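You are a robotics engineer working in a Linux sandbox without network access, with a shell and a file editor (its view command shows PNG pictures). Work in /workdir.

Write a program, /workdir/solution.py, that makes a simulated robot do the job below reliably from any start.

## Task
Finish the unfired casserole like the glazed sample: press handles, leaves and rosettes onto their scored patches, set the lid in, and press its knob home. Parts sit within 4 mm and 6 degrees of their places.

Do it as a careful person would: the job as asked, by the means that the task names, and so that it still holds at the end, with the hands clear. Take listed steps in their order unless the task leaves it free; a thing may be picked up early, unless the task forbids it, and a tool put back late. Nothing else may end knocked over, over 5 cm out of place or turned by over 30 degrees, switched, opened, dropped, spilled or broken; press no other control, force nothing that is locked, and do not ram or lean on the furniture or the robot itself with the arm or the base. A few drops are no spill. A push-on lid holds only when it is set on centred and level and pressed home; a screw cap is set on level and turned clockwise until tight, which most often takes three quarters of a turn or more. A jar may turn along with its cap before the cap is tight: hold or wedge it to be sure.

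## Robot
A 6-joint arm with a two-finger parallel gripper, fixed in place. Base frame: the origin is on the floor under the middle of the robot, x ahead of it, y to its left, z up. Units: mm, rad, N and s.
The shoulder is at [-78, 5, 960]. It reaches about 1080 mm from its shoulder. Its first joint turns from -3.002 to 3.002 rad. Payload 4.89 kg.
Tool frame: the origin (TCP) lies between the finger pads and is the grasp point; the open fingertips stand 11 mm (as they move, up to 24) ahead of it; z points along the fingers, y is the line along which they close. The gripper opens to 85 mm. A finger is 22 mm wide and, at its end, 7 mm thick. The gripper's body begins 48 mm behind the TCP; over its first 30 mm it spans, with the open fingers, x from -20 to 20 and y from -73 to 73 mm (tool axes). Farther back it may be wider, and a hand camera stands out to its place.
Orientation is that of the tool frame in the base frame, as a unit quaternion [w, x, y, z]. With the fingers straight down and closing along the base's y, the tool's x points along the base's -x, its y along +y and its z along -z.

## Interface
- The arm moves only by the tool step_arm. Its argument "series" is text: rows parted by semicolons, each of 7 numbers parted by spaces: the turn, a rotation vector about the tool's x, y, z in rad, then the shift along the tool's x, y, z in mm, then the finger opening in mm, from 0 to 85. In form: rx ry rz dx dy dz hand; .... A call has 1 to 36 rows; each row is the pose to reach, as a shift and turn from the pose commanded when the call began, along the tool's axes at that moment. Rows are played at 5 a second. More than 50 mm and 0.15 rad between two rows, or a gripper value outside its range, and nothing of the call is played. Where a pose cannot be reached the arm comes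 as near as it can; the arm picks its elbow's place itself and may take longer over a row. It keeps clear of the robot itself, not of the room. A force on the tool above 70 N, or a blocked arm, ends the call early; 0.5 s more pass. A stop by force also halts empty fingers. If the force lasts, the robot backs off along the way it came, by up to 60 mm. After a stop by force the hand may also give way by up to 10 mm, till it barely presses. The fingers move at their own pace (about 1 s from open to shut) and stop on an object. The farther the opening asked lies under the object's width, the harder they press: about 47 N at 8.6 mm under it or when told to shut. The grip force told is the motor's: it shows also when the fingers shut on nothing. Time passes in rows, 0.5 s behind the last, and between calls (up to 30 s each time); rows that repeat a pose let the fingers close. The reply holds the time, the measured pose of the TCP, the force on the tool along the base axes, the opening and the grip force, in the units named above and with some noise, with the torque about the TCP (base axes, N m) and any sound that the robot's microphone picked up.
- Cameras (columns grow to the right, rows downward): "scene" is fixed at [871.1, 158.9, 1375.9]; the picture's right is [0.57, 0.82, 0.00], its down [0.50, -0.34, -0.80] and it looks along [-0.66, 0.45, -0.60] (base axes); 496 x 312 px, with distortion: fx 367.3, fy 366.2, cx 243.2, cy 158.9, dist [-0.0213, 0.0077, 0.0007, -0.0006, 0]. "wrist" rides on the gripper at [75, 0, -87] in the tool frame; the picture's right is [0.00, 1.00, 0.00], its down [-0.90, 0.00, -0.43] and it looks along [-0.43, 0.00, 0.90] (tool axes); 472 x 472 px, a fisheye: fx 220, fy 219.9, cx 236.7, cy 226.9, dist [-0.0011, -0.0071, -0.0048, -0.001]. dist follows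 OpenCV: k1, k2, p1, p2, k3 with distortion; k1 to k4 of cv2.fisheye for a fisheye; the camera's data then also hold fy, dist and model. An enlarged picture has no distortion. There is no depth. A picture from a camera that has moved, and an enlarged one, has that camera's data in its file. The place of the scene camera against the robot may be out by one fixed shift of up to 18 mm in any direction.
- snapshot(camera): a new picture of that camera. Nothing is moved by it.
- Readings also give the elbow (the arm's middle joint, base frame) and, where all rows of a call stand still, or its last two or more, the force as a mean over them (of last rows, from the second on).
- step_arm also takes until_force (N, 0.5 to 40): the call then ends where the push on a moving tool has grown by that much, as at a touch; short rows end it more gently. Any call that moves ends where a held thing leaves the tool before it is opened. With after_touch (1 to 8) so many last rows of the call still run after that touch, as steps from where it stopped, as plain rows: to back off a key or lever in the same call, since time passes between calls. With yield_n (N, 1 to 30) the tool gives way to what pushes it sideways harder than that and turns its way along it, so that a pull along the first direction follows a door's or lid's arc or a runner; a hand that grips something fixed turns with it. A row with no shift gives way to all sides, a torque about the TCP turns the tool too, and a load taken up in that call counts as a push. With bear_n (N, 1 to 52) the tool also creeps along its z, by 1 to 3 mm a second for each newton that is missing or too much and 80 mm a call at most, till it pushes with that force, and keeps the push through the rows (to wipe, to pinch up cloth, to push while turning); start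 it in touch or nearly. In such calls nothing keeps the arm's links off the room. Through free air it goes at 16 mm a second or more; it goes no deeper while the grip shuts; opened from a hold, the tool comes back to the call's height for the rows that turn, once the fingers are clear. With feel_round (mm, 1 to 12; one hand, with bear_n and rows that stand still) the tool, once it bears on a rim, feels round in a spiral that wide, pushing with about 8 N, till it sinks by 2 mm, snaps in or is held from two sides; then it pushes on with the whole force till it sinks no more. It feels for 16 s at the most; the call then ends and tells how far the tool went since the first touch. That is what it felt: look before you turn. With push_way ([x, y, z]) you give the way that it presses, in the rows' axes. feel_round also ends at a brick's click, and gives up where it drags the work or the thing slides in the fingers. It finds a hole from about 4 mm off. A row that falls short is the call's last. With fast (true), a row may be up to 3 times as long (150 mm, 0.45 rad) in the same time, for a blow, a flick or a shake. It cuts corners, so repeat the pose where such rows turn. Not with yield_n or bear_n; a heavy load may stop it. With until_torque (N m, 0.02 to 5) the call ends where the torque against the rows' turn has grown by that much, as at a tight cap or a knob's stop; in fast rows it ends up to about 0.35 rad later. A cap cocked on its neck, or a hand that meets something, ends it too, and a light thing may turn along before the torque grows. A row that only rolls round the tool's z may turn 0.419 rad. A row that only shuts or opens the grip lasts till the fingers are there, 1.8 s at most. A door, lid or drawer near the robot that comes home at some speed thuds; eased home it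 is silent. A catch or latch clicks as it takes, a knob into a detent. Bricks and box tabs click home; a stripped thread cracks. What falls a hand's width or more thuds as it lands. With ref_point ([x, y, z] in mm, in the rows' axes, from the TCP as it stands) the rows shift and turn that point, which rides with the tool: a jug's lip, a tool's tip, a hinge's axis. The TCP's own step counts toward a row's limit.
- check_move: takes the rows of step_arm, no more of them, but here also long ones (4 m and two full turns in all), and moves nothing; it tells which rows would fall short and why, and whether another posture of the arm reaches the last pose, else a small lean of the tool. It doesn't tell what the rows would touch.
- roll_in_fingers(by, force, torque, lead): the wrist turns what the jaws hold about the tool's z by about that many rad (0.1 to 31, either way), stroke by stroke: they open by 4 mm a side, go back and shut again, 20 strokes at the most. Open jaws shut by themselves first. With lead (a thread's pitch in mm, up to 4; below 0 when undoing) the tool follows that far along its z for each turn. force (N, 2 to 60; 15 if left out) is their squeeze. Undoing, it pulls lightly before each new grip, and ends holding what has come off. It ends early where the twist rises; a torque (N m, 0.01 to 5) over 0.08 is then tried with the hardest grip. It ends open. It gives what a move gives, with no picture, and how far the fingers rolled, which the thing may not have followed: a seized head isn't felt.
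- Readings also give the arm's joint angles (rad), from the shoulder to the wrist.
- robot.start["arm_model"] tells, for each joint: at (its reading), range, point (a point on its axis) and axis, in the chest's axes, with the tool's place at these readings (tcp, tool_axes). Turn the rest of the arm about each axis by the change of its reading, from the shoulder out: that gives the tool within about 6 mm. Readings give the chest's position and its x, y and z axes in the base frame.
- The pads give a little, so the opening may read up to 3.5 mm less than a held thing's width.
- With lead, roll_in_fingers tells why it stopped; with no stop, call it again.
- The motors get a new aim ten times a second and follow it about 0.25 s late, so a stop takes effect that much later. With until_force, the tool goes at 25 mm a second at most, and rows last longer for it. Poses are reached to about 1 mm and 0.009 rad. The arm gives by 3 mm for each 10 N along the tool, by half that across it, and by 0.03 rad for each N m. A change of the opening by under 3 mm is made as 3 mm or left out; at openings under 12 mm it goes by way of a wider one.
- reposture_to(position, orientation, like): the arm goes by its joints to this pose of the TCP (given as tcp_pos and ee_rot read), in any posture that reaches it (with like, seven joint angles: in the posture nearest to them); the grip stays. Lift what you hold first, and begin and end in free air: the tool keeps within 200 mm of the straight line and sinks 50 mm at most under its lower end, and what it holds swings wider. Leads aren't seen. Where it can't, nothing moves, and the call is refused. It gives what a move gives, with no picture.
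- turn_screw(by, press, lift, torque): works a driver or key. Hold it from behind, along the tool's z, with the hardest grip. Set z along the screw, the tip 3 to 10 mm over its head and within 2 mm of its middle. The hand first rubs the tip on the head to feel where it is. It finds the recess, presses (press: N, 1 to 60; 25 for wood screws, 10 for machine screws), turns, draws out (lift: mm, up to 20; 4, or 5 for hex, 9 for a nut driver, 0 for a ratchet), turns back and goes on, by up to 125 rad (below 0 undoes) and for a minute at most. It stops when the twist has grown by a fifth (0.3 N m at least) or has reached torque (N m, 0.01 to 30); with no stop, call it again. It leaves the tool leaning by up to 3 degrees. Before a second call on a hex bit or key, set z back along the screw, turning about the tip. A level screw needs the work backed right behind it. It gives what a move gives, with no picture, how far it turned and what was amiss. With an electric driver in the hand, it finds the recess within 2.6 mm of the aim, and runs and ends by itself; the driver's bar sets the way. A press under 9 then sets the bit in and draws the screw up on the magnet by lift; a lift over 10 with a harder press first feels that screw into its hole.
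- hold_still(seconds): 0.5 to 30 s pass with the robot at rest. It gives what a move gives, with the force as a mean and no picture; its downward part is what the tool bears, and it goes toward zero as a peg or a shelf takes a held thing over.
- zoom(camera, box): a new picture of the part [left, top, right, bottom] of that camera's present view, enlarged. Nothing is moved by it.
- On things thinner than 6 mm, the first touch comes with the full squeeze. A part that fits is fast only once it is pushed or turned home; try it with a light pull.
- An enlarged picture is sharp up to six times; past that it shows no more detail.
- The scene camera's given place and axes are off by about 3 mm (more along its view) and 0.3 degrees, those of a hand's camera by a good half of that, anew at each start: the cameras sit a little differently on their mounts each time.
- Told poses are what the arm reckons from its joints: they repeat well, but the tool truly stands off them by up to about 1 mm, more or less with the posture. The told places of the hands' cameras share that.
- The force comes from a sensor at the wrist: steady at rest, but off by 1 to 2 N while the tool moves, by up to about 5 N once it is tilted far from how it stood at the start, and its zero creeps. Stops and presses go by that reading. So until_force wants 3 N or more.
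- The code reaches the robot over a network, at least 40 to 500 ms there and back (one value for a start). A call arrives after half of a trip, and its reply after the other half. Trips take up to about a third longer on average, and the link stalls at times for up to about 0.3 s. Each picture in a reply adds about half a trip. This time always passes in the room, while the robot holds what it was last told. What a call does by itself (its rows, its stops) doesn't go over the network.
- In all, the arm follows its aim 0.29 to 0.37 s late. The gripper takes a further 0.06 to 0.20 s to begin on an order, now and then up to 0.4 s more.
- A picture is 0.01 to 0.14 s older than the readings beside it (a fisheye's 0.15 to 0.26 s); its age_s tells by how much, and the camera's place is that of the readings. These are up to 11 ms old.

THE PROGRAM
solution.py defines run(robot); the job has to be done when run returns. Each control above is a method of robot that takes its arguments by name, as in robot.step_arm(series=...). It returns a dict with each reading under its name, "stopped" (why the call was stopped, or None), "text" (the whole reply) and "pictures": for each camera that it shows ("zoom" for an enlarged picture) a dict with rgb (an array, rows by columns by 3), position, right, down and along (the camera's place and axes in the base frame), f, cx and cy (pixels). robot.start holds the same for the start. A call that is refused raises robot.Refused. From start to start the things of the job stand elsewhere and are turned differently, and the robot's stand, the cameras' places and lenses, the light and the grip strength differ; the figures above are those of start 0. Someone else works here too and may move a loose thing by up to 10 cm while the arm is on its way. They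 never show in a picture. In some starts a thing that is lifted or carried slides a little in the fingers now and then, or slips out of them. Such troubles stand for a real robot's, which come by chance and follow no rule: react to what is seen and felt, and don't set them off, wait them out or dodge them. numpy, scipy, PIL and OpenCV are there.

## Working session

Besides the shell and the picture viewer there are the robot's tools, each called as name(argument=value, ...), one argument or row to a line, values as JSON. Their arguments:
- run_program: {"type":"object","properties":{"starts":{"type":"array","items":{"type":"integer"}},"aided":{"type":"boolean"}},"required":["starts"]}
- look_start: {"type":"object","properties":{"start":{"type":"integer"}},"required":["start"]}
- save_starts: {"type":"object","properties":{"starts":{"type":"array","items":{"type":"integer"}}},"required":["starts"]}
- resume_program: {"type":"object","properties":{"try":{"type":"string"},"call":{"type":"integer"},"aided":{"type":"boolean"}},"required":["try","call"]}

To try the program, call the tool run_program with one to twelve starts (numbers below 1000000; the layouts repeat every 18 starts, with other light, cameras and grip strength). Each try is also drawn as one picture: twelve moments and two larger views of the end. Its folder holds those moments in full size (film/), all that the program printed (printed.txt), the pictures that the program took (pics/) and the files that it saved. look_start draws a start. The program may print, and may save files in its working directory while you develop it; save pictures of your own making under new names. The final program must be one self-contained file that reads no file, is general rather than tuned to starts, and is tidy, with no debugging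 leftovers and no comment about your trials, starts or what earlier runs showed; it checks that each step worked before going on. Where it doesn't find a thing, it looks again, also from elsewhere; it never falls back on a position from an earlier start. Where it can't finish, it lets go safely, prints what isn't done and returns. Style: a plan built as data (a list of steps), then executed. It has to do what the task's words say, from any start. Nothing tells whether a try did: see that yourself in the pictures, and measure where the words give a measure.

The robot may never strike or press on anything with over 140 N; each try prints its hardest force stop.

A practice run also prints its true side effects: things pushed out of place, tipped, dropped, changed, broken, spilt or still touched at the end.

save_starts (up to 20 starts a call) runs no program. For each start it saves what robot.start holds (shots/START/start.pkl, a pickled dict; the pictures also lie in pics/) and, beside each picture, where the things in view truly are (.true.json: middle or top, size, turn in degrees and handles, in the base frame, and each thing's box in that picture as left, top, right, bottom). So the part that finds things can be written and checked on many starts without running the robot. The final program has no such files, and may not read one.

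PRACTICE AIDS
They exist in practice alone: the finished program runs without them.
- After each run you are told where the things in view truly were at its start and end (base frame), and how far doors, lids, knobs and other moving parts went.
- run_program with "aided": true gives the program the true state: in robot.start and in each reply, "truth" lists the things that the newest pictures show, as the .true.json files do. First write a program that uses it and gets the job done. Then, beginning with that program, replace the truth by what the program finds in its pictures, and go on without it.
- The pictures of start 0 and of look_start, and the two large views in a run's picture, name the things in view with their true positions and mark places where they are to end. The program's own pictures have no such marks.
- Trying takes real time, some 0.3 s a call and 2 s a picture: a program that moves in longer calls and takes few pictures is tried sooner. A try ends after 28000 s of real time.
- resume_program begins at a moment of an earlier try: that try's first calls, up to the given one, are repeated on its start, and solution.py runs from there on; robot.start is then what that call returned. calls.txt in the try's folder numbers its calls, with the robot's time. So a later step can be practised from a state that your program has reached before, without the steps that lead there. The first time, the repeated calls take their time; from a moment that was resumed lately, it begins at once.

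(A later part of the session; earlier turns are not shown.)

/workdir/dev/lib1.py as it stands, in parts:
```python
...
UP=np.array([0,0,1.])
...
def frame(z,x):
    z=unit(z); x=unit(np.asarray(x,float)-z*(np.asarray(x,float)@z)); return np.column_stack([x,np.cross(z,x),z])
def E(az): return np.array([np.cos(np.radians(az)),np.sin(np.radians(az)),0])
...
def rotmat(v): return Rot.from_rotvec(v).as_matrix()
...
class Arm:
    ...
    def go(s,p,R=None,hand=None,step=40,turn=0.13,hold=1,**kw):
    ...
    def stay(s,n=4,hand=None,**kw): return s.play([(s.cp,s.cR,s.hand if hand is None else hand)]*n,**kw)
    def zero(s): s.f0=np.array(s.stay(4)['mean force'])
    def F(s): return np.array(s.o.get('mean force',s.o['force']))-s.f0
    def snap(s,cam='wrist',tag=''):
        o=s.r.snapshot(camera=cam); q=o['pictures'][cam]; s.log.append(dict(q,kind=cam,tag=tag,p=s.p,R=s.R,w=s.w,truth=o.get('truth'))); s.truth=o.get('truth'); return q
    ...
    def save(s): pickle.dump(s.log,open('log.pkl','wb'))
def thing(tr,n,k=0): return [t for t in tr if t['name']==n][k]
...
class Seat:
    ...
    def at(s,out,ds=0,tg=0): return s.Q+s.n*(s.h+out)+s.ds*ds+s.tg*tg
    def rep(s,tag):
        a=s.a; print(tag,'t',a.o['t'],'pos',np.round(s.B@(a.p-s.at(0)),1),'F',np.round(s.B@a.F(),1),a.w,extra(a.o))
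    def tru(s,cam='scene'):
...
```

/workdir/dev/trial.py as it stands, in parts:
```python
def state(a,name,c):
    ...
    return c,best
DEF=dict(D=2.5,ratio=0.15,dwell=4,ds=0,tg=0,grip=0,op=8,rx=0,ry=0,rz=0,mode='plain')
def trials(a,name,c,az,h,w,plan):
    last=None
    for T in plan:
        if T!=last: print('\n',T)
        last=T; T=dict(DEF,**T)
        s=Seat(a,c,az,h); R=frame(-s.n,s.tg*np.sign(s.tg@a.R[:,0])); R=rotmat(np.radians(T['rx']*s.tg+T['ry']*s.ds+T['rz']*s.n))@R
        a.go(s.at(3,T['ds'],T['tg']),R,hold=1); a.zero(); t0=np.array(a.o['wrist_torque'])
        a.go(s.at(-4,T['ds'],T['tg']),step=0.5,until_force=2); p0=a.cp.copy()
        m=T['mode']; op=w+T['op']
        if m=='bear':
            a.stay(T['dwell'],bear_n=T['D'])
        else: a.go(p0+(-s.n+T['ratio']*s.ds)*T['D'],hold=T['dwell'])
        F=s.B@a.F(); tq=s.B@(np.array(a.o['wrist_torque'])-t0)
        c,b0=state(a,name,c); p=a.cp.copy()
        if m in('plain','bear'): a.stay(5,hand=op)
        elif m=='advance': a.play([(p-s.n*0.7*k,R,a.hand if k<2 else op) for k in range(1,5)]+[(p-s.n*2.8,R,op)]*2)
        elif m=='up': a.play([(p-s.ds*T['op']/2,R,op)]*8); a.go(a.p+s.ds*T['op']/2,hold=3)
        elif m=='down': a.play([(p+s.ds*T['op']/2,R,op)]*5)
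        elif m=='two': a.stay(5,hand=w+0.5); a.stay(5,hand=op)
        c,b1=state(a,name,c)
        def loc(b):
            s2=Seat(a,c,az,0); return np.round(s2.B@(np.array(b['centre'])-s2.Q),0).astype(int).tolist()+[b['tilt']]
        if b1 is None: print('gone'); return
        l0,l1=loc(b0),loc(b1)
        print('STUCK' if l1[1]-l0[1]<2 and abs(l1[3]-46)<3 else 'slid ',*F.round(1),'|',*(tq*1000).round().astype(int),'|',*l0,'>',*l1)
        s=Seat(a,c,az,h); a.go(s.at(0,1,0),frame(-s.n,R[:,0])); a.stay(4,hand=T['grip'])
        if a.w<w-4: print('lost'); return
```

resume_program(
  try="runs/013_start16",
  call=11,
  aided=true,
)

```text
start 16: the program ran to its end; ended at 212 s after 110 calls; force stops 0; side effects: cas handle0 is still touched; picture: runs/022_start16/film.png
truly, at the start (base frame, mm): loop handle middle [410.0, 578.0, 780.0], turned 45.0 degrees; loop handle middle [467.0, 521.0, 780.0], turned 45.0 degrees; clay leaf middle [354.0, 521.0, 769.0], turned -45.0 degrees; clay leaf middle [410.0, 465.0, 769.0], turned -45.0 degrees; clay rosette middle [297.0, 465.0, 769.0], turned -45.0 degrees; clay rosette middle [353.0, 408.0, 769.0], turned -45.0 degrees; knobless lid middle [76.0, 831.0, 757.0], turned -4.0 degrees; clay knob middle [58.0, 649.0, 754.0], turned -123.0 degrees; slate slab middle [382.0, 493.0, 752.0], turned -45.0 degrees; red tape gun middle [562.0, 342.0, 769.0], turned 55.0 degrees; unfired casserole middle [244.0, 675.0, 803.0], turned -45.0 degrees
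truly, at the end (base frame, mm): loop handle middle [316.0, 604.0, 844.0], turned 44.0 degrees; loop handle middle [467.0, 521.0, 780.0], turned 45.0 degrees; clay leaf middle [354.0, 521.0, 769.0], turned -45.0 degrees; clay leaf middle [410.0, 465.0, 769.0], turned -45.0 degrees; clay rosette middle [297.0, 465.0, 769.0], turned -45.0 degrees; clay rosette middle [353.0, 408.0, 769.0], turned -45.0 degrees; knobless lid middle [76.0, 831.0, 757.0], turned -4.0 degrees; clay knob middle [58.0, 649.0, 754.0], turned -123.0 degrees; unfired casserole middle [248.0, 673.0, 803.0], turned -46.0 degrees; slate slab middle [382.0, 493.0, 752.0], turned -45.0 degrees; glazed sample middle [385.0, 986.0, 929.0], turned -45.0 degrees; sample plinth middle [385.0, 986.0, 795.0], turned -45.0 degrees
free [0.014 0.009 0.01  0.048 0.13  0.071]
[-1.1  0.2 -3.5]  [ 0.5 -0.1  0.5] [ 0.3 -0.3  0.5] [ 1.   0.5 -5.2]
load [0.042 0.028 0.031 0.339 0.39  0.701]
[ 0.8  1.7 -1.8]  [ 0.5 -0.2 -0.1] [ 0.3 -0.1 -0.3] [ 0.3 -0.6 -3.5]
load [0.049 0.053 0.055 0.364 0.585 1.022]
[ 1.3  1.5 -2.4]  [0.5 0.1 0.2] [0.3 0.1 0.2] [-0.2  0.  -1.6]
[-0.9 -0.1 -3. ]  [ 0.5  0.2 -0.2] [ 0.5  0.  -0.3] [-0.4 -0.5 -0.7]
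[ 0.4  0.4 -3.2]  [-0.1 -0.   0.1] [-0.1 -0.1  0.2] [ 0.4 -0.6 -0. ]
[-1.4  0.6 -3.9]  [-0.1  0.1 -0.1] [-0.1 -0.  -0.1] [ 0.5 -0.5  0.7]
[ 0.1  0.2 -0.5]  [-0.1  0.3 -0.4] [-0.2  0.1 -0.4] [ 0.6 -0.4 -0.2]
[ 0.2 -0.5 -1.5]  [-0.3  0.  -0.3] [-0.1 -0.1 -0.2] [ 0.6 -0.2  0.1]
[ 0.4  0.2 -1.6] stopped in row 4:  [ 0.8  0.4 -0.8] [ 1.   1.7 -2. ] [-0.   0.   5.9]
[-0.  -0.4 -1.3] stopped in row 13: [ 0.2  0.1 -0.8] [ 0.1  0.1 -1.2] [-2.3 -0.5  6.1]
[-0.   0.1 -0.1] stopped in row 5:  [ 0.2  0.4 -0. ] [ 0.1  0.2 -0.2] [0.3 0.8 5.8]
[ 0.6 -0.4 -2.5] stopped in row 6:  [-0.5  0.4 -0.9] [-1.2  0.9 -1.2] [-0.6  0.6  5.8]
```

```bash
cd /workdir; cat > dev/e17.py <<'EOF'
def noise(a,s,tag,n=10):
    T=[]
    for k in range(n):
        o=a.stay(1); T.append([*(s.B@(np.array(o['force'])-a.f0)),*(s.B@o['wrist_torque']),*(s.B@(a.p-s.at(0)))])
    T=np.array(T); print(tag,'F',T[:,:3].mean(0).round(1),'sd',T[:,:3].std(0).round(2),'tq sd',T[:,3:6].std(0).round(3),'Fn',T[[0,-1],2].round(1),'z',T[[0,-1],8].round(1))
def run(robot):
    a=Arm(robot); a.hand=0; c=(244,675,0)
    for tag,rz,ds,tg in (('rz20',20,0,0),('rz10',10,0,0),('tg6',0,0,6),('ds4',0,4,0),('ds2',0,2,0),('nominal',0,0,0)):
        s=Seat(a,c,315,38); R=rotmat(s.n*np.radians(rz))@frame(-s.n,s.tg*np.sign(s.tg@a.R[:,0]))
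        a.go(s.at(3,ds,tg),R,hold=1); a.zero()
        a.go(s.at(-4,ds,tg),step=0.5,until_force=2); p0=a.cp.copy()
        a.go(p0+(-s.n+0.15*s.ds)*2.5,hold=1); noise(a,s,tag)
        c,b=state(a,'loop handle',c); a.go(a.p+s.n*4)
EOF
cat dev/lib1.py dev/trial.py dev/e17.py > solution.py
```

```text
(no output)
```

resume_program(
  try="runs/013_start16",
  call=11,
  aided=true,
)

```text
start 16: the program ran to its end; ended at 129 s after 96 calls; force stops 0; side effects: cas handle0 is still touched; picture: runs/023_start16/film.png
truly, at the start (base frame, mm): loop handle middle [410.0, 578.0, 780.0], turned 45.0 degrees; loop handle middle [467.0, 521.0, 780.0], turned 45.0 degrees; clay leaf middle [354.0, 521.0, 769.0], turned -45.0 degrees; clay leaf middle [410.0, 465.0, 769.0], turned -45.0 degrees; clay rosette middle [297.0, 465.0, 769.0], turned -45.0 degrees; clay rosette middle [353.0, 408.0, 769.0], turned -45.0 degrees; knobless lid middle [76.0, 831.0, 757.0], turned -4.0 degrees; clay knob middle [58.0, 649.0, 754.0], turned -123.0 degrees; slate slab middle [382.0, 493.0, 752.0], turned -45.0 degrees; red tape gun middle [562.0, 342.0, 769.0], turned 55.0 degrees; unfired casserole middle [244.0, 675.0, 803.0], turned -45.0 degrees
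truly, at the end (base frame, mm): loop handle middle [320.0, 602.0, 847.0], turned 44.0 degrees; loop handle middle [467.0, 521.0, 780.0], turned 45.0 degrees; clay leaf middle [354.0, 521.0, 769.0], turned -45.0 degrees; clay leaf middle [410.0, 465.0, 769.0], turned -45.0 degrees; clay rosette middle [297.0, 465.0, 769.0], turned -45.0 degrees; clay rosette middle [353.0, 408.0, 769.0], turned -45.0 degrees; knobless lid middle [76.0, 831.0, 757.0], turned -4.0 degrees; clay knob middle [58.0, 649.0, 754.0], turned -123.0 degrees; unfired casserole middle [248.0, 674.0, 803.0], turned -46.0 degrees; slate slab middle [382.0, 493.0, 752.0], turned -45.0 degrees; glazed sample middle [385.0, 986.0, 929.0], turned -45.0 degrees; sample plinth middle [385.0, 986.0, 795.0], turned -45.0 degrees
rz20 F [ 0.5  0.9 -2.6] sd [0.42 0.43 0.86] tq sd [0.023 0.04  0.012] Fn [-2.7 -1.6] z [0.4 1.4]
rz10 F [ 0.8  0.4 -3.1] sd [0.92 1.27 1.47] tq sd [0.091 0.061 0.025] Fn [-5.8 -1.4] z [2.4 3.4]
tg6 F [ 1.6  0.9 -2.8] sd [0.84 0.95 1.05] tq sd [0.053 0.051 0.033] Fn [-3.6 -2.4] z [4.7 5.5]
ds4 F [ 0.1  0.5 -0.2] sd [0.08 0.07 0.11] tq sd [0.009 0.013 0.003] Fn [-0.2 -0.1] z [6.5 6.5]
ds2 F [ 0.2 -0.2 -1.1] sd [0.1  0.1  0.11] tq sd [0.014 0.015 0.007] Fn [-1.1 -1.2] z [6.3 6.3]
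nominal F [ 0.  -0.5 -0.5] sd [0.1  0.13 0.12] tq sd [0.017 0.017 0.006] Fn [-0.6 -0.6] z [6. 6.]
```

```bash
cd /workdir; cat > dev/e17.py <<'EOF'
def noise(a,B,tag,n=10):
    T=[]
    for k in range(n):
        o=a.stay(1); T.append([*(B@(np.array(o['force'])-a.f0)),*(B@o['wrist_torque']),*(B@a.p)])
    T=np.array(T); print(tag,'F',T[:,:3].mean(0).round(1),'sd',T[:,:3].std(0).round(2),'tq sd',T[:,3:6].std(0).round(3),'Fn',T[[0,-1],2].round(1),'dz',(T[-1,8]-T[0,8]).round(1),a.o['finger_force'],a.w)
def run(robot):
    a=Arm(robot); a.hand=0; c=(244,675,0)
    P=np.array([410,578,803.]); R0=a.R.copy()
    a.go(P+3*UP); a.zero(); a.go(P-4*UP,step=0.5,until_force=2); a.go(a.cp-2.5*UP); noise(a,np.eye(3),'slab')
    a.go(a.cp-2.5*UP); noise(a,np.eye(3),'slab')
    a.go(P+120*UP)
    for tag,az,rz in (('bare',0,0),('rz40',315,40)):
        s=Seat(a,c,az,38); R=rotmat(s.n*np.radians(rz))@frame(-s.n,s.tg*np.sign(s.tg@a.R[:,0]))
        a.go(s.at(30)+30*UP,R); a.go(s.at(5),R,hold=1); a.zero()
        a.go(s.at(-10),step=0.5,until_force=2); p0=a.cp.copy(); s.rep('touch')
        a.go(p0+(-s.n+0.15*s.ds)*2.5,hold=1); noise(a,s.B,tag)
        a.go(s.at(30)+30*UP)
EOF
cat dev/lib1.py dev/trial.py dev/e17.py > solution.py
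```

```text
(no output)
```

resume_program(
  try="runs/013_start16",
  call=7,
  aided=true,
)

```text
start 16: the program ran to its end; ended at 86 s after 58 calls; force stops 0; side effects: cas handle0 is still touched; picture: runs/024_start16/film.png
truly, at the start (base frame, mm): loop handle middle [410.0, 578.0, 780.0], turned 45.0 degrees; loop handle middle [467.0, 521.0, 780.0], turned 45.0 degrees; clay leaf middle [354.0, 521.0, 769.0], turned -45.0 degrees; clay leaf middle [410.0, 465.0, 769.0], turned -45.0 degrees; clay rosette middle [297.0, 465.0, 769.0], turned -45.0 degrees; clay rosette middle [353.0, 408.0, 769.0], turned -45.0 degrees; knobless lid middle [76.0, 831.0, 757.0], turned -4.0 degrees; clay knob middle [58.0, 649.0, 754.0], turned -123.0 degrees; slate slab middle [382.0, 493.0, 752.0], turned -45.0 degrees; red tape gun middle [562.0, 342.0, 769.0], turned 55.0 degrees; unfired casserole middle [244.0, 675.0, 803.0], turned -45.0 degrees
truly, at the end (base frame, mm): loop handle middle [331.0, 587.0, 899.0], turned 75.0 degrees; loop handle middle [467.0, 521.0, 780.0], turned 45.0 degrees; clay leaf middle [354.0, 521.0, 769.0], turned -45.0 degrees; clay leaf middle [410.0, 465.0, 769.0], turned -45.0 degrees; clay rosette middle [297.0, 465.0, 769.0], turned -45.0 degrees; clay rosette middle [353.0, 408.0, 769.0], turned -45.0 degrees; knobless lid middle [76.0, 831.0, 757.0], turned -4.0 degrees; clay knob middle [58.0, 649.0, 754.0], turned -123.0 degrees; slate slab middle [382.0, 493.0, 752.0], turned -45.0 degrees; unfired casserole middle [244.0, 674.0, 803.0], turned -45.0 degrees; glazed sample middle [385.0, 986.0, 929.0], turned -45.0 degrees; sample plinth middle [385.0, 986.0, 795.0], turned -45.0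 degrees
slab F [-0.2 -0.2  6.1] sd [0.53 0.54 0.86] tq sd [0.048 0.055 0.009] Fn [6.8 5.5] dz 0.0 51.1 11.2
slab F [-0.1 -0.1  9. ] sd [0.87 1.11 1.26] tq sd [0.11  0.091 0.009] Fn [8.7 7. ] dz -0.3 50.9 11.2
touch t 51.1 pos [0.5 0.6 2.5] F [ 0.  -0.2  0. ] 11.2 
bare F [-0.1  0.1  0.5] sd [0.14 0.07 0.13] tq sd [0.01  0.022 0.006] Fn [0.7 0.5] dz 0.1 50.7 10.8
touch t 74.4 pos [ 0.2 -0.2  3.6] F [-0.1  0.2  0.6] 10.8 
rz40 F [ 0.   1.1 -2.2] sd [1.01 1.13 1.89] tq sd [0.064 0.059 0.013] Fn [-5.1  1.2] dz 1.1 50.7 10.8
```

```bash
cd /workdir; cat > dev/e18.py <<'EOF'
def noise(a,B,tag,n=8):
    T=[]
    for k in range(n):
        o=a.stay(1); T.append([*(B@(np.array(o['force'])-a.f0)),*(B@o['wrist_torque']),*(B@a.p)])
    T=np.array(T); print(tag,'F',T[:,2].mean(0).round(1),'sd',T[:,:3].std(0).round(2),'Fn',T[[0,-1],2].round(1),'dz',(T[-1,8]-T[0,8]).round(1),a.o['finger_force'],a.w)
def run(robot):
    a=Arm(robot); tr=robot.start['truth']
    for name,w,cases in (('loop handle',12,((38,11.5),(38,10),(38,7),(31,10),(31,0),(44,0))),('clay leaf',17,((26,16.5),(26,15),(26,12),(26,0))),('clay rosette',24,((26,23.5),(26,21),(26,0)))):
        t=thing(tr,name,0); P=np.array(t['centre'],float); R=frame(-UP,E(t['yaw']+180))
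        a.go([*a.p[:2],880]); a.go([*P[:2],880],R,hand=w+14)
        for h,g in cases:
            P[2]=765+h; a.go(P,hand=w+14,step=20,hold=2); a.stay(6,hand=g); a.zero()
            a.go(P+3*UP); a.zero(); a.go(P-4*UP,step=0.5,until_force=2); a.go(a.cp-2*UP); noise(a,np.eye(3),f'{name} {h} {g}')
            a.go(a.p); a.stay(4,hand=w+14)
EOF
cat dev/lib1.py dev/e18.py > solution.py
```

```text
(no output)
```

run_program(
  starts=[16],
  aided=true,
)

```text
start 16: the program ran to its end; ended at 310 s after 227 calls; force stops 0; side effects: none; picture: runs/025_start16/film.png
truly, at the start (base frame, mm): loop handle middle [410.0, 578.0, 780.0], turned 45.0 degrees; loop handle middle [467.0, 521.0, 780.0], turned 45.0 degrees; clay leaf middle [354.0, 521.0, 769.0], turned -45.0 degrees; clay leaf middle [410.0, 465.0, 769.0], turned -45.0 degrees; clay rosette middle [297.0, 465.0, 769.0], turned -45.0 degrees; clay rosette middle [353.0, 408.0, 769.0], turned -45.0 degrees; knobless lid middle [76.0, 831.0, 757.0], turned -4.0 degrees; clay knob middle [58.0, 649.0, 754.0], turned -123.0 degrees; slate slab middle [382.0, 493.0, 752.0], turned -45.0 degrees; red tape gun middle [562.0, 342.0, 769.0], turned 55.0 degrees; unfired casserole middle [244.0, 675.0, 803.0], turned -45.0 degrees
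truly, at the end (base frame, mm): loop handle middle [411.0, 579.0, 780.0], turned 45.0 degrees; loop handle middle [467.0, 521.0, 780.0], turned 45.0 degrees; clay leaf middle [338.0, 450.0, 769.0], turned -53.0 degrees; clay leaf middle [410.0, 465.0, 769.0], turned -45.0 degrees; clay rosette middle [297.0, 465.0, 769.0], turned -45.0 degrees; clay rosette middle [353.0, 408.0, 769.0], turned -45.0 degrees; knobless lid middle [76.0, 831.0, 757.0], turned -4.0 degrees; clay knob middle [58.0, 649.0, 754.0], turned -123.0 degrees; slate slab middle [382.0, 493.0, 752.0], turned -45.0 degrees; unfired casserole middle [244.0, 675.0, 803.0], turned -45.0 degrees; red tape gun middle [562.0, 342.0, 769.0], turned 55.0 degrees
truly, parts that move: brown carton left wall turns from 90 (shut) to 0 (open) degrees: 2 at the start, 2 to 2 on the way, 2 at the end
loop handle 38 11.5 F 0.6 sd [0.09 0.1  0.07] Fn [0.6 0.6] dz 0.0 0.0 11.5
loop handle 38 10 F 5.2 sd [0.07 0.13 0.13] Fn [5.3 5.2] dz 0.0 5.4 11.2
loop handle 38 7 F 4.4 sd [0.39 0.34 0.41] Fn [4.2 4.6] dz 0.0 28.2 11.2
loop handle 31 10 F 3.9 sd [0.08 0.12 0.06] Fn [3.9 3.9] dz -0.1 3.4 10.8
loop handle 31 0 F 4.0 sd [0.45 0.47 0.57] Fn [3.8 5.1] dz 0.0 50.4 10.8
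loop handle 44 0 F 4.9 sd [0.7  0.75 0.91] Fn [5.6 4. ] dz 0.0 50.5 11.2
clay leaf 26 16.5 F 4.9 sd [0.08 0.08 0.05] Fn [5.  4.9] dz 0.0 0.1 16.7
clay leaf 26 15 F 5.0 sd [0.07 0.07 0.05] Fn [4.9 4.9] dz 0.0 0.0 14.8
clay leaf 26 12 F 4.8 sd [0.11 0.06 0.09] Fn [4.8 4.8] dz 0.0 0.0 12.1
clay leaf 26 0 F 5.0 sd [0.07 0.06 0.08] Fn [5.1 5. ] dz 0.0 41.6 0.0
clay rosette 26 23.5 F 5.9 sd [0.08 0.07 0.13] Fn [6.1 5.8] dz 0.0 0.1 23.9
clay rosette 26 21 F 5.1 sd [0.16 0.21 0.25] Fn [5.2 5.6] dz 0.0 18.7 23.9
clay rosette 26 0 F 5.3 sd [0.23 0.21 0.3 ] Fn [5.3 5.6] dz 0.0 50.9 23.9
```

```bash
cd /workdir; cat > dev/e19.py <<'EOF'
def run(robot):
    a=Arm(robot); tr=robot.start['truth']; c=(244,675,0)
    t=thing(tr,'loop handle',0); P=np.array(t['centre'],float); R=frame(-UP,E(t['yaw']+180)); P[2]=765+38
    a.go([*a.p[:2],880]); a.go([*P[:2],880],R,hand=26); a.go(P,step=20); a.stay(6,hand=9.6); print(a.o['finger_force'])
    a.go(P+120*UP)
    s=Seat(a,c,315,38); R=frame(-s.n,s.tg*np.sign(s.tg@a.R[:,0])); a.go(s.at(30)+30*UP,R); a.go(s.at(20))
    for D in (1,2,3,4):
        a.go(s.at(3),R,hold=1); a.zero(); a.go(s.at(-4),step=0.5,until_force=2); p0=a.cp.copy()
        a.go(p0+(-s.n+0.15*s.ds)*D,hold=4); F=s.B@a.F(); out=[]; p1=a.p.copy(); ff=a.o['finger_force']
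        for k in range(4):
            a.go(p1+s.n*k,hold=3); out.append((float((s.B@(a.p-s.at(0)))[2].round(1)),(s.B@a.F()).round(1).tolist()))
        print('PULL',ff,F.round(1),out)
    trials(a,'loop handle',c,315,38,12,[dict(grip=9.6,D=D) for D in (1,1,2,2,2,3,3,3,4,4)])
EOF
cat dev/lib1.py dev/trial.py dev/e19.py > solution.py
```

```text
(no output)
```

run_program(
  starts=[16],
  aided=true,
)

```text
start 16: the program ran to its end; ended at 196 s after 129 calls; force stops 0; side effects: cas handle0 is still touched; picture: runs/026_start16/film.png
truly, at the start (base frame, mm): loop handle middle [410.0, 578.0, 780.0], turned 45.0 degrees; loop handle middle [467.0, 521.0, 780.0], turned 45.0 degrees; clay leaf middle [354.0, 521.0, 769.0], turned -45.0 degrees; clay leaf middle [410.0, 465.0, 769.0], turned -45.0 degrees; clay rosette middle [297.0, 465.0, 769.0], turned -45.0 degrees; clay rosette middle [353.0, 408.0, 769.0], turned -45.0 degrees; knobless lid middle [76.0, 831.0, 757.0], turned -4.0 degrees; clay knob middle [58.0, 649.0, 754.0], turned -123.0 degrees; slate slab middle [382.0, 493.0, 752.0], turned -45.0 degrees; red tape gun middle [562.0, 342.0, 769.0], turned 55.0 degrees; unfired casserole middle [244.0, 675.0, 803.0], turned -45.0 degrees
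truly, at the end (base frame, mm): loop handle middle [313.0, 607.0, 843.0], turned 44.0 degrees; loop handle middle [467.0, 521.0, 780.0], turned 45.0 degrees; clay leaf middle [354.0, 521.0, 769.0], turned -45.0 degrees; clay leaf middle [410.0, 465.0, 769.0], turned -45.0 degrees; clay rosette middle [297.0, 465.0, 769.0], turned -45.0 degrees; clay rosette middle [353.0, 408.0, 769.0], turned -45.0 degrees; knobless lid middle [76.0, 831.0, 757.0], turned -4.0 degrees; clay knob middle [58.0, 649.0, 754.0], turned -123.0 degrees; unfired casserole middle [242.0, 678.0, 803.0], turned -45.0 degrees; slate slab middle [382.0, 493.0, 752.0], turned -45.0 degrees; glazed sample middle [385.0, 986.0, 929.0], turned -45.0 degrees; sample plinth middle [385.0, 986.0, 795.0], turned -45.0 degrees
truly, parts that move: brown carton left wall turns from 90 (shut) to 0 (open) degrees: 2 at the start, 2 to 2 on the way, 2 at the end
48.1
PULL 48.5 [-0.4 -0.5 -1.3] [(-0.2, [-0.1, -0.1, -0.0]), (-1.4, [-0.5, -0.0, 0.6]), (-2.7, [-0.6, -0.4, 0.4]), (-2.7, [-0.6, -0.5, 0.4])]
PULL 48.7 [ 1.2 -0.2 -3.5] [(0.4, [0.4, -0.5, -0.9]), (-1.1, [0.3, -0.3, -0.6]), (-2.0, [0.2, -0.3, -0.4]), (-2.8, [0.2, -0.3, -0.3])]
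PULL 48.5 [-1.8 -0.3 -5.3] [(1.0, [-0.2, -0.0, -0.9]), (0.3, [-0.2, 0.3, -0.2]), (-0.2, [-0.2, 0.3, -0.1]), (-2.1, [-0.2, 0.1, 0.1])]
PULL 48.2 [-1.5 -1.4 -8. ] [(2.0, [0.3, 0.2, -1.2]), (0.7, [0.2, -0.1, 0.2]), (-0.2, [0.3, 0.3, 0.6]), (-1.4, [-0.0, 0.2, 0.4])]

 {'grip': 9.6, 'D': 1}
STUCK 0.3 0.1 -3.1 | -113 137 -23 | -1 -1 -14 46 > -1 -1 -15 46
STUCK 0.2 0.2 -3.3 | 21 39 -11 | -1 -1 -15 46 > -1 -1 -15 46

 {'grip': 9.6, 'D': 2}
slid  -2.1 0.7 -5.0 | -78 -26 -16 | -1 0 -15 46 > -1 5 -15 45
slid  -0.8 2.1 -2.9 | -311 -62 -22 | -1 1 -16 41 > -1 5 -15 45
STUCK -1.4 1.3 -3.6 | -99 -21 -21 | -1 1 -16 43 > -1 2 -15 46

 {'grip': 9.6, 'D': 3}
slid  -2.5 -0.5 -7.0 | -14 88 -32 | 1 0 -15 46 > 1 4 -15 45
slid  -0.6 1.6 -3.6 | -28 17 -3 | 1 2 -15 46 > 1 6 -16 46
STUCK -0.9 2.1 -4.3 | -85 31 11 | 0 1 -15 45 > 0 1 -15 46

 {'grip': 9.6, 'D': 4}
slid  -1.3 -1.9 -7.6 | -28 -37 23 | 1 0 -15 46 > 1 4 -15 45
slid  -0.4 2.7 -4.4 | 7 -57 -27 | 0 1 -15 45 > 0 5 -15 45
```

```bash
cd /workdir; cat > dev/e18.py <<'EOF'
def run(robot):
    a=Arm(robot); tr=robot.start['truth']
    for name,w,h,cases in (('loop handle',12,38,(10,9.6,10,9.9,9,8,7,10.3,10.6,10,(0,10),(0,7))),('clay leaf',17,26,(16,15.5,15,14,12,(0,15.5))),('clay rosette',24,26,(23,22.5,22,21,(0,22.5),(18,22.5)))):
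        t=thing(tr,name,0); P=np.array(t['centre'],float); R=frame(-UP,E(t['yaw']+180))
        a.go([*a.p[:2],880]); a.go([*P[:2],880],R,hand=w+14); a.snap(); t=thing(a.truth,name,0); P=np.array(t['centre'],float); R=frame(-UP,E(t['yaw']+180))
        P[2]=765+h; a.go(P+40*UP,R); a.go(P,step=20); out=[]
        for g in cases:
            for u in np.atleast_1d(g):
                o=a.stay(5,hand=u); f1=o['finger_force']; o=a.go(P+2*UP); o=a.go(P)
            out.append(f"{g}: {f1} {o['finger_force']} w{a.w}"); a.stay(3,hand=w+14)
        print(name,' | '.join(out))
EOF
cat dev/lib1.py dev/e18.py > solution.py
```

```text
(no output)
```

run_program(
  starts=[16,8],
  aided=true,
)

```text
start 16: the program ran to its end; ended at 196 s after 126 calls; force stops 0; side effects: none; picture: runs/027_start16/film.png
truly, at the start (base frame, mm): loop handle middle [410.0, 578.0, 780.0], turned 45.0 degrees; loop handle middle [467.0, 521.0, 780.0], turned 45.0 degrees; clay leaf middle [354.0, 521.0, 769.0], turned -45.0 degrees; clay leaf middle [410.0, 465.0, 769.0], turned -45.0 degrees; clay rosette middle [297.0, 465.0, 769.0], turned -45.0 degrees; clay rosette middle [353.0, 408.0, 769.0], turned -45.0 degrees; knobless lid middle [76.0, 831.0, 757.0], turned -4.0 degrees; clay knob middle [58.0, 649.0, 754.0], turned -123.0 degrees; slate slab middle [382.0, 493.0, 752.0], turned -45.0 degrees; red tape gun middle [562.0, 342.0, 769.0], turned 55.0 degrees; unfired casserole middle [244.0, 675.0, 803.0], turned -45.0 degrees
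truly, at the end (base frame, mm): loop handle middle [410.0, 579.0, 780.0], turned 45.0 degrees; loop handle middle [467.0, 521.0, 780.0], turned 45.0 degrees; clay leaf middle [353.0, 521.0, 769.0], turned -46.0 degrees; clay leaf middle [410.0, 465.0, 769.0], turned -45.0 degrees; clay rosette middle [297.0, 465.0, 769.0], turned -45.0 degrees; clay rosette middle [353.0, 408.0, 769.0], turned -45.0 degrees; knobless lid middle [76.0, 831.0, 757.0], turned -4.0 degrees; clay knob middle [58.0, 649.0, 754.0], turned -123.0 degrees; slate slab middle [382.0, 493.0, 752.0], turned -45.0 degrees; unfired casserole middle [244.0, 675.0, 803.0], turned -45.0 degrees; red tape gun middle [562.0, 342.0, 769.0], turned 55.0 degrees
truly, parts that move: brown carton left wall turns from 90 (shut) to 0 (open) degrees: 2 at the start, 2 to 2 on the way, 2 at the end
loop handle 10: 5.3 5.5 w11.2 | 9.6: 48.3 47.9 w11.2 | 10: 5.8 6.1 w11.2 | 9.9: 6.5 6.8 w11.2 | 9: 22.9 23.4 w11.2 | 8: 23.9 23.9 w11.2 | 7: 28.6 28.5 w11.2 | 10.3: 4.4 3.4 w11.2 | 10.6: 0.8 0.6 w11.2 | 10: 3.9 4.0 w11.2 | (0, 10): 6.5 7.1 w11.2 | (0, 7): 27.2 26.5 w11.2
STOP stopped in row 2: the held thing left the tool; the commanded pose is 
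clay leaf 16: 3.9 3.6 w16.7 | 15.5: 13.8 16.7 w16.7 | 15: 17.4 17.4 w16.7 | 14: 16.9 17.8 w16.7 | 12: 32.7 32.9 w16.7 | (0, 15.5): 17.3 17.0 w16.7
STOP stopped in row 2: the held thing left the tool; the commanded pose is 
STOP stopped in row 2: the held thing left the tool; the commanded pose is 
clay rosette 23: 2.5 2.8 w23.9 | 22.5: 4.9 4.4 w23.9 | 22: 16.5 16.7 w23.9 | 21: 18.0 18.1 w23.9 | (0, 22.5): 5.5 2.6 w23.9 | (18, 22.5): 5.1 4.8 w23.9

start 8: the program ran to its end; ended at 200 s after 126 calls; force stops 0; side effects: none; picture: runs/027_start8/film.png
truly, at the start (base frame, mm): loop handle middle [489.0, 575.0, 780.0], turned 44.0 degrees; loop handle middle [545.0, 518.0, 780.0], turned 44.0 degrees; clay leaf middle [432.0, 519.0, 769.0], turned -46.0 degrees; clay leaf middle [488.0, 462.0, 769.0], turned -46.0 degrees; clay rosette middle [375.0, 463.0, 769.0], turned -46.0 degrees; clay rosette middle [431.0, 406.0, 769.0], turned -46.0 degrees; knobless lid middle [152.0, 845.0, 757.0], turned -50.0 degrees; clay knob middle [105.0, 686.0, 754.0], turned -137.0 degrees; slate slab middle [460.0, 491.0, 752.0], turned -46.0 degrees; unfired casserole middle [315.0, 675.0, 803.0], turned -45.0 degrees
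truly, at the end (base frame, mm): loop handle middle [490.0, 575.0, 780.0], turned 44.0 degrees; loop handle middle [545.0, 518.0, 780.0], turned 44.0 degrees; clay leaf middle [432.0, 519.0, 769.0], turned -46.0 degrees; clay rosette middle [374.0, 463.0, 769.0], turned -46.0 degrees; clay rosette middle [431.0, 406.0, 769.0], turned -46.0 degrees; knobless lid middle [152.0, 845.0, 757.0], turned -50.0 degrees; clay knob middle [105.0, 686.0, 754.0], turned -137.0 degrees; slate slab middle [460.0, 491.0, 752.0], turned -46.0 degrees; unfired casserole middle [315.0, 675.0, 803.0], turned -45.0 degrees; red tape gun middle [633.0, 342.0, 769.0], turned 55.0 degrees
loop handle 10: 5.0 4.2 w11.3 | 9.6: 18.0 17.1 w11.3 | 10: 2.1 2.7 w11.3 | 9.9: 6.4 4.3 w11.3 | 9: 17.2 17.7 w11.3 | 8: 18.2 18.4 w11.3 | 7: 20.4 20.9 w11.3 | 10.3: 2.5 2.6 w11.3 | 10.6: 0.5 0.7 w11.3 | 10: 3.0 3.1 w11.3 | (0, 10): 4.0 3.7 w11.3 | (0, 7): 20.0 19.6 w11.3
STOP stopped in row 2: the held thing left the tool; the commanded pose is 
clay leaf 16: 2.9 2.5 w16.8 | 15.5: 38.3 37.7 w16.8 | 15: 17.0 16.6 w16.8 | 14: 18.5 18.4 w16.8 | 12: 18.5 18.2 w16.8 | (0, 15.5): 36.0 21.9 w16.8
STOP stopped in row 2: the held thing left the tool; the commanded pose is 
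STOP stopped in row 2: the held thing left the tool; the commanded pose is 
STOP stopped in row 2: the held thing left the tool; the commanded pose is 
STOP stopped in row 2: the held thing left the tool; the commanded pose is 
STOP stopped in row 2: the held thing left the tool; the commanded pose is 
STOP stopped in row 2: the held thing left the tool; the commanded pose is 
clay rosette 23: 1.7 1.3 w24.0 | 22.5: 2.9 4.3 w24.0 | 22: 18.2 18.1 w24.0 | 21: 18.9 18.9 w24.0 | (0, 22.5): 34.5 4.7 w24.0 | (18, 22.5): 35.6 4.5 w24.0
```

```bash
cd /workdir; sed -i 's/9\.6/10/g' dev/e19.py; sed -i "s/print('STUCK' if/print(ff,'STUCK' if/; s/^        F=s.B@a.F(); tq=/        ff=a.o['finger_force']; F=s.B@a.F(); tq=/" dev/trial.py; cat dev/lib1.py dev/trial.py dev/e19.py > solution.py
```

```text
(no output)
```

run_program(
  starts=[16],
  aided=true,
)

```text
start 16: the program ran to its end; ended at 106 s after 66 calls; force stops 0; side effects: none; picture: runs/028_start16/film.png
truly, at the start (base frame, mm): loop handle middle [410.0, 578.0, 780.0], turned 45.0 degrees; loop handle middle [467.0, 521.0, 780.0], turned 45.0 degrees; clay leaf middle [354.0, 521.0, 769.0], turned -45.0 degrees; clay leaf middle [410.0, 465.0, 769.0], turned -45.0 degrees; clay rosette middle [297.0, 465.0, 769.0], turned -45.0 degrees; clay rosette middle [353.0, 408.0, 769.0], turned -45.0 degrees; knobless lid middle [76.0, 831.0, 757.0], turned -4.0 degrees; clay knob middle [58.0, 649.0, 754.0], turned -123.0 degrees; slate slab middle [382.0, 493.0, 752.0], turned -45.0 degrees; red tape gun middle [562.0, 342.0, 769.0], turned 55.0 degrees; unfired casserole middle [244.0, 675.0, 803.0], turned -45.0 degrees
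truly, at the end (base frame, mm): loop handle middle [334.0, 601.0, 751.0], turned 44.0 degrees; loop handle middle [467.0, 521.0, 780.0], turned 45.0 degrees; clay leaf middle [354.0, 521.0, 769.0], turned -45.0 degrees; clay leaf middle [410.0, 465.0, 769.0], turned -45.0 degrees; clay rosette middle [297.0, 465.0, 769.0], turned -45.0 degrees; clay rosette middle [353.0, 408.0, 769.0], turned -45.0 degrees; knobless lid middle [76.0, 831.0, 757.0], turned -4.0 degrees; clay knob middle [58.0, 649.0, 754.0], turned -123.0 degrees; unfired casserole middle [246.0, 673.0, 803.0], turned -45.0 degrees; slate slab middle [382.0, 493.0, 752.0], turned -45.0 degrees; glazed sample middle [385.0, 986.0, 929.0], turned -45.0 degrees; sample plinth middle [385.0, 986.0, 795.0], turned -45.0 degrees
truly, parts that move: brown carton left wall turns from 90 (shut) to 0 (open) degrees: 2 at the start, 2 to 2 on the way, 2 at the end
4.8
PULL 5.2 [ 0.3 -0.2 -0.4] [(-0.3, [0.3, -0.2, -0.4]), (-1.4, [0.2, -0.0, -0.1]), (-2.4, [0.3, 0.1, 0.4]), (-2.9, [0.5, -0.1, 0.4])]
PULL 5.9 [-1.   0.6 -3.7] [(1.0, [0.0, 0.4, -0.4]), (-0.4, [-0.3, 0.1, -0.2]), (-0.9, [-0.4, -0.2, -0.2]), (-2.6, [-0.5, 0.1, 0.1])]
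PULL 5.9 [-1.5 -1.3 -4.7] [(2.5, [0.4, 0.0, -0.6]), (0.8, [-0.0, -0.0, -0.1]), (-0.5, [-0.1, -0.1, 0.0]), (-0.5, [-0.1, -0.1, 0.1])]
PULL 5.1 [-1.  -1.  -5.5] [(4.4, [-0.2, -0.0, -0.6]), (3.1, [-0.0, 0.1, -0.3]), (1.6, [0.0, -0.2, -0.2]), (1.7, [0.0, -0.2, -0.1])]

 {'grip': 10, 'D': 1}
4.6 slid  0.1 0.2 0.1 | 35 -23 -33 | -1 -4 -15 46 > -1 0 -15 45
STOP stopped in row 5: the held thing left the tool; the commanded pose is 
5.6 slid  0.3 0.4 -0.3 | 78 -22 8 | -1 1 -16 30 > 0 4 -16 36

 {'grip': 10, 'D': 2}
STOP stopped in row 2: the held thing left the tool; the commanded pose is 
gone
```

```bash
cd /workdir; python - <<'EOF'
s=open('dev/trial.py').read()
s=s.replace("R=frame(-s.n,s.tg*np.sign(s.tg@a.R[:,0])); R=rotmat","R=frame(-s.n,s.tg*np.sign(s.tg@a.R[:,0])) if not T['side'] else frame(-s.n,s.ds); R=rotmat")
s=s.replace("mode='plain')","mode='plain',side=0,noise=0)")
s=s.replace("        c,b0=state(a,name,c); p=a.cp.copy()\n","        if T['noise']: print('sd',np.array([s.B@a.stay(1)['force'] for k in range(7)]).std(0).round(2),end=' ')\n        c,b0=state(a,name,c); p=a.cp.copy()\n")
s=s.replace("*(tq*1000).round().astype(int),'|',","")
s=s.replace("print('gone')","print('gone',F.round(1))")
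s=s.replace("a.go(s.at(0,1,0),","a.go(s.at(0,0.5,0),")
open('dev/trial.py','w').write(s)
EOF
cat > dev/e15.py <<'EOF'
def run(robot):
    a=Arm(robot); a.hand=0
    plan=[dict(side=1,D=4,noise=1)]*2+[dict(side=1,D=4)]*3+[dict(side=1,D=3)]*4+[dict(side=1,D=2)]*4+[dict(side=1,D=1)]*4+[dict(side=1,D=0.1)]*4
    trials(a,'clay rosette',(244,678),243,27.5,24,plan)
EOF
cat dev/lib1.py dev/trial.py dev/e15.py > solution.py
```

```text
(no output)
```

resume_program(
  try="runs/013_start16",
  call=71,
  aided=true,
)

```text
start 16: the program ran to its end; ended at 178 s after 49 calls; force stops 0; side effects: cas rosette0 on the floor; picture: runs/029_start16/film.png
truly, at the start (base frame, mm): loop handle middle [410.0, 578.0, 780.0], turned 45.0 degrees; loop handle middle [467.0, 521.0, 780.0], turned 45.0 degrees; clay leaf middle [354.0, 521.0, 769.0], turned -45.0 degrees; clay leaf middle [410.0, 465.0, 769.0], turned -45.0 degrees; clay rosette middle [297.0, 465.0, 769.0], turned -45.0 degrees; clay rosette middle [353.0, 408.0, 769.0], turned -45.0 degrees; knobless lid middle [76.0, 831.0, 757.0], turned -4.0 degrees; clay knob middle [58.0, 649.0, 754.0], turned -123.0 degrees; slate slab middle [382.0, 493.0, 752.0], turned -45.0 degrees; red tape gun middle [562.0, 342.0, 769.0], turned 55.0 degrees; unfired casserole middle [244.0, 675.0, 803.0], turned -45.0 degrees
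truly, at the end (base frame, mm): loop handle middle [326.0, 600.0, 751.0], turned 47.0 degrees; loop handle middle [467.0, 521.0, 780.0], turned 45.0 degrees; clay leaf middle [245.0, 509.0, 748.0], turned 154.0 degrees; clay leaf middle [119.0, 679.0, 744.0], turned -159.0 degrees; clay rosette middle [353.0, 408.0, 769.0], turned -45.0 degrees; knobless lid middle [76.0, 831.0, 757.0], turned -4.0 degrees; clay knob middle [58.0, 649.0, 754.0], turned -123.0 degrees; unfired casserole middle [242.0, 678.0, 803.0], turned -45.0 degrees; slate slab middle [382.0, 493.0, 752.0], turned -45.0 degrees; pink witness cone middle [-83.0, 864.0, 774.0], turned -45.0 degrees; white witness cone middle [-109.0, 839.0, 774.0], turned -45.0 degrees; yellow witness cone middle [-58.0, 890.0, 774.0], turned -45.0 degrees; dark cone rack middle [-85.0, 863.0, 748.0], turned 45.0 degrees; red tape gun middle [562.0, 342.0, 769.0], turned 55.0 degrees

 {'side': 1, 'D': 4, 'noise': 1}
sd [0.09 0.4  1.05] 50.9 STUCK 0.5 0.3 -10.4 | 0 0 -4 46 > 0 0 -4 46
sd [0.24 0.52 1.71] 51.0 STUCK 0.8 0.5 -10.1 | 0 -1 -4 46 > 0 -1 -4 46

 {'side': 1, 'D': 4}
50.6 STUCK 0.9 0.4 -9.7 | -1 -2 -4 46 > -1 -2 -4 46
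gone [ 0.8 -0.3 -9.9]
```

```bash
cd /workdir; cat > dev/e20.py <<'EOF'
def run(robot):
    a=Arm(robot); a.hand=0; c=(244,678,0)
    for i,(g,D,pull) in enumerate([(22.5,2,1),(22.5,3,1),(23,2,1),(21,2,1),(21,4,1)]+[(22.5,2,0)]*5+[(23,2,0)]*4):
        s=Seat(a,c,243,28.5); R=frame(-s.n,s.ds)
        a.go(s.at(2.5),R); a.zero(); a.go(s.at(-4),step=0.5,until_force=2)
        a.stay(3,hand=g); a.stay(3,hand=g)
        a.go(a.cp+(-s.n+0.1*s.ds)*D,hold=4); F=s.B@a.F(); ff=a.o['finger_force']
        sd=np.array([s.B@a.stay(1)['force'] for k in range(6)]).std(0).round(2)
        out=[]
        if pull:
            p1=a.p.copy()
            for k in (0,1,2):
                a.go(p1+s.n*k,hold=3); out.append((float((s.B@(a.p-s.at(0)))[2].round(1)),(s.B@a.F()).round(1).tolist()))
            a.go(s.at(0.5)); a.stay(3,hand=0)
        else:
            a.stay(5,hand=32); c,b=state(a,'clay rosette',c); out='gone' if b is None else 'STUCK'
        print(g,D,ff,F.round(1),sd,out)
        if out=='gone': return
        if not pull: s=Seat(a,c,243,28.5); a.go(s.at(0)); a.stay(4,hand=0)
EOF
cat dev/lib1.py dev/trial.py dev/e20.py > solution.py
```

```text
(no output)
```

resume_program(
  try="runs/013_start16",
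  call=71,
  aided=true,
)

```text
start 16: the program ran to its end; ended at 258 s after 100 calls; force stops 0; side effects: none; picture: runs/030_start16/film.png
truly, at the start (base frame, mm): loop handle middle [410.0, 578.0, 780.0], turned 45.0 degrees; loop handle middle [467.0, 521.0, 780.0], turned 45.0 degrees; clay leaf middle [354.0, 521.0, 769.0], turned -45.0 degrees; clay leaf middle [410.0, 465.0, 769.0], turned -45.0 degrees; clay rosette middle [297.0, 465.0, 769.0], turned -45.0 degrees; clay rosette middle [353.0, 408.0, 769.0], turned -45.0 degrees; knobless lid middle [76.0, 831.0, 757.0], turned -4.0 degrees; clay knob middle [58.0, 649.0, 754.0], turned -123.0 degrees; slate slab middle [382.0, 493.0, 752.0], turned -45.0 degrees; red tape gun middle [562.0, 342.0, 769.0], turned 55.0 degrees; unfired casserole middle [244.0, 675.0, 803.0], turned -45.0 degrees
truly, at the end (base frame, mm): loop handle middle [325.0, 600.0, 751.0], turned 45.0 degrees; loop handle middle [467.0, 521.0, 780.0], turned 45.0 degrees; clay leaf middle [245.0, 509.0, 748.0], turned 154.0 degrees; clay leaf middle [122.0, 683.0, 744.0], turned -141.0 degrees; clay rosette middle [191.0, 569.0, 744.0], turned 58.0 degrees; clay rosette middle [353.0, 408.0, 769.0], turned -45.0 degrees; knobless lid middle [76.0, 831.0, 757.0], turned -4.0 degrees; clay knob middle [58.0, 649.0, 754.0], turned -123.0 degrees; unfired casserole middle [245.0, 682.0, 803.0], turned -45.0 degrees; slate slab middle [382.0, 493.0, 752.0], turned -45.0 degrees; pink witness cone middle [-83.0, 864.0, 774.0], turned -45.0 degrees; yellow witness cone middle [-58.0, 890.0, 774.0], turned -45.0 degrees; white witness cone middle [-109.0, 839.0, 774.0], turned -45.0 degrees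; dark cone rack middle [-85.0, 863.0, 748.0], turned 45.0 degrees; sample plinth middle [385.0, 986.0, 795.0], turned -45.0 degrees; glazed sample middle [385.0, 986.0, 929.0], turned -45.0 degrees
22.5 2 0.0 [ 0.1 -0.1 -0.1] [0.1  0.09 0.06] [(2.3, [0.2, -0.1, -0.1]), (1.0, [0.2, 0.2, 0.3]), (0.1, [-0.0, 0.2, 0.2])]
22.5 3 0.1 [ 0.3  0.8 -5.4] [0.09 0.27 0.85] [(5.8, [0.0, -0.1, -0.6]), (4.5, [-0.0, -0.0, -0.4]), (3.2, [-0.2, -0.0, -0.3])]
23 2 0.1 [ 0.1  0.  -0.4] [0.1  0.09 0.09] [(5.8, [0.0, 0.1, -0.5]), (4.6, [0.1, 0.1, -0.1]), (2.9, [-0.1, -0.3, 0.1])]
21 2 0.0 [ 0.1  0.2 -1.1] [0.04 0.03 0.1 ] [(5.8, [0.1, 0.2, -1.1]), (4.6, [0.1, -0.0, -0.4]), (3.1, [0.0, 0.0, -0.3])]
21 4 0.5 [-0.   0.4 -4.1] [0.14 0.19 0.89] [(7.2, [-0.1, -0.3, -0.4]), (5.8, [0.1, -0.2, -0.1]), (5.8, [0.1, -0.2, -0.2])]
22.5 2 0.1 [-0.2  0.  -0.3] [0.11 0.07 0.08] gone
```

```bash
cd /workdir; cat > dev/e21.py <<'EOF'
def run(robot):
    a=Arm(robot); a.hand=0; c=(244,678,0); L=[]
    s=Seat(a,c,243,27.5); R=frame(-s.n,s.ds)
    a.go(s.at(6),R); a.zero()
    def rec(tag,z,ds,tg):
        a.go(s.at(z,ds,tg),hold=3); L.append([tag,z,ds,tg,*(s.B@(a.p-s.at(0))),*(s.B@a.F())])
    for z in (3,1.5,0.7,0,-0.7,-1.5):
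        a.go(s.at(6)); a.go(s.at(z+1.5))
        for tg in (0,1,2,3,1.5,0,-1,-2,-3,-1.5,0): rec(0,z,0,tg)
        c=s.tru(); s=Seat(a,c,243,27.5)
    L=np.array(L); np.save('L.npy',L)
EOF
cat dev/lib1.py dev/trial.py dev/e21.py > solution.py
```

```text
(no output)
```

resume_program(
  try="runs/013_start16",
  call=71,
  aided=true,
)

```text
start 16: the program ran to its end; ended at 237 s after 86 calls; force stops 0; side effects: cas rosette0 is still touched; picture: runs/031_start16/film.png
truly, at the start (base frame, mm): loop handle middle [410.0, 578.0, 780.0], turned 45.0 degrees; loop handle middle [467.0, 521.0, 780.0], turned 45.0 degrees; clay leaf middle [354.0, 521.0, 769.0], turned -45.0 degrees; clay leaf middle [410.0, 465.0, 769.0], turned -45.0 degrees; clay rosette middle [297.0, 465.0, 769.0], turned -45.0 degrees; clay rosette middle [353.0, 408.0, 769.0], turned -45.0 degrees; knobless lid middle [76.0, 831.0, 757.0], turned -4.0 degrees; clay knob middle [58.0, 649.0, 754.0], turned -123.0 degrees; slate slab middle [382.0, 493.0, 752.0], turned -45.0 degrees; red tape gun middle [562.0, 342.0, 769.0], turned 55.0 degrees; unfired casserole middle [244.0, 675.0, 803.0], turned -45.0 degrees
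truly, at the end (base frame, mm): loop handle middle [325.0, 601.0, 751.0], turned 47.0 degrees; loop handle middle [467.0, 521.0, 780.0], turned 45.0 degrees; clay leaf middle [245.0, 509.0, 748.0], turned 154.0 degrees; clay leaf middle [116.0, 680.0, 744.0], turned -159.0 degrees; clay rosette middle [201.0, 597.0, 836.0], turned 63.0 degrees; clay rosette middle [353.0, 408.0, 769.0], turned -45.0 degrees; knobless lid middle [76.0, 831.0, 757.0], turned -4.0 degrees; clay knob middle [58.0, 649.0, 754.0], turned -123.0 degrees; unfired casserole middle [241.0, 678.0, 803.0], turned -45.0 degrees; slate slab middle [382.0, 493.0, 752.0], turned -45.0 degrees; pink witness cone middle [-83.0, 864.0, 774.0], turned -45.0 degrees; white witness cone middle [-109.0, 839.0, 774.0], turned -45.0 degrees; yellow witness cone middle [-58.0, 890.0, 774.0], turned -45.0 degrees; dark cone rack middle [-85.0, 863.0, 748.0], turned 45.0 degrees; red tape gun middle [562.0, 342.0, 769.0], turned 55.0 degrees
    [243. 678.] rose r92.1 az242.9 z838 y63 t45
    [243. 678.] rose r91.2 az242.6 z837 y63 t45
    [243. 678.] rose r90.8 az243.2 z837 y63 t45
    [244. 678.] rose r90.4 az242.3 z836 y63 t46
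    [243. 677.] rose r89.9 az242.9 z837 y63 t46
    [241. 678.] rose r90.3 az243.7 z836 y63 t46
```

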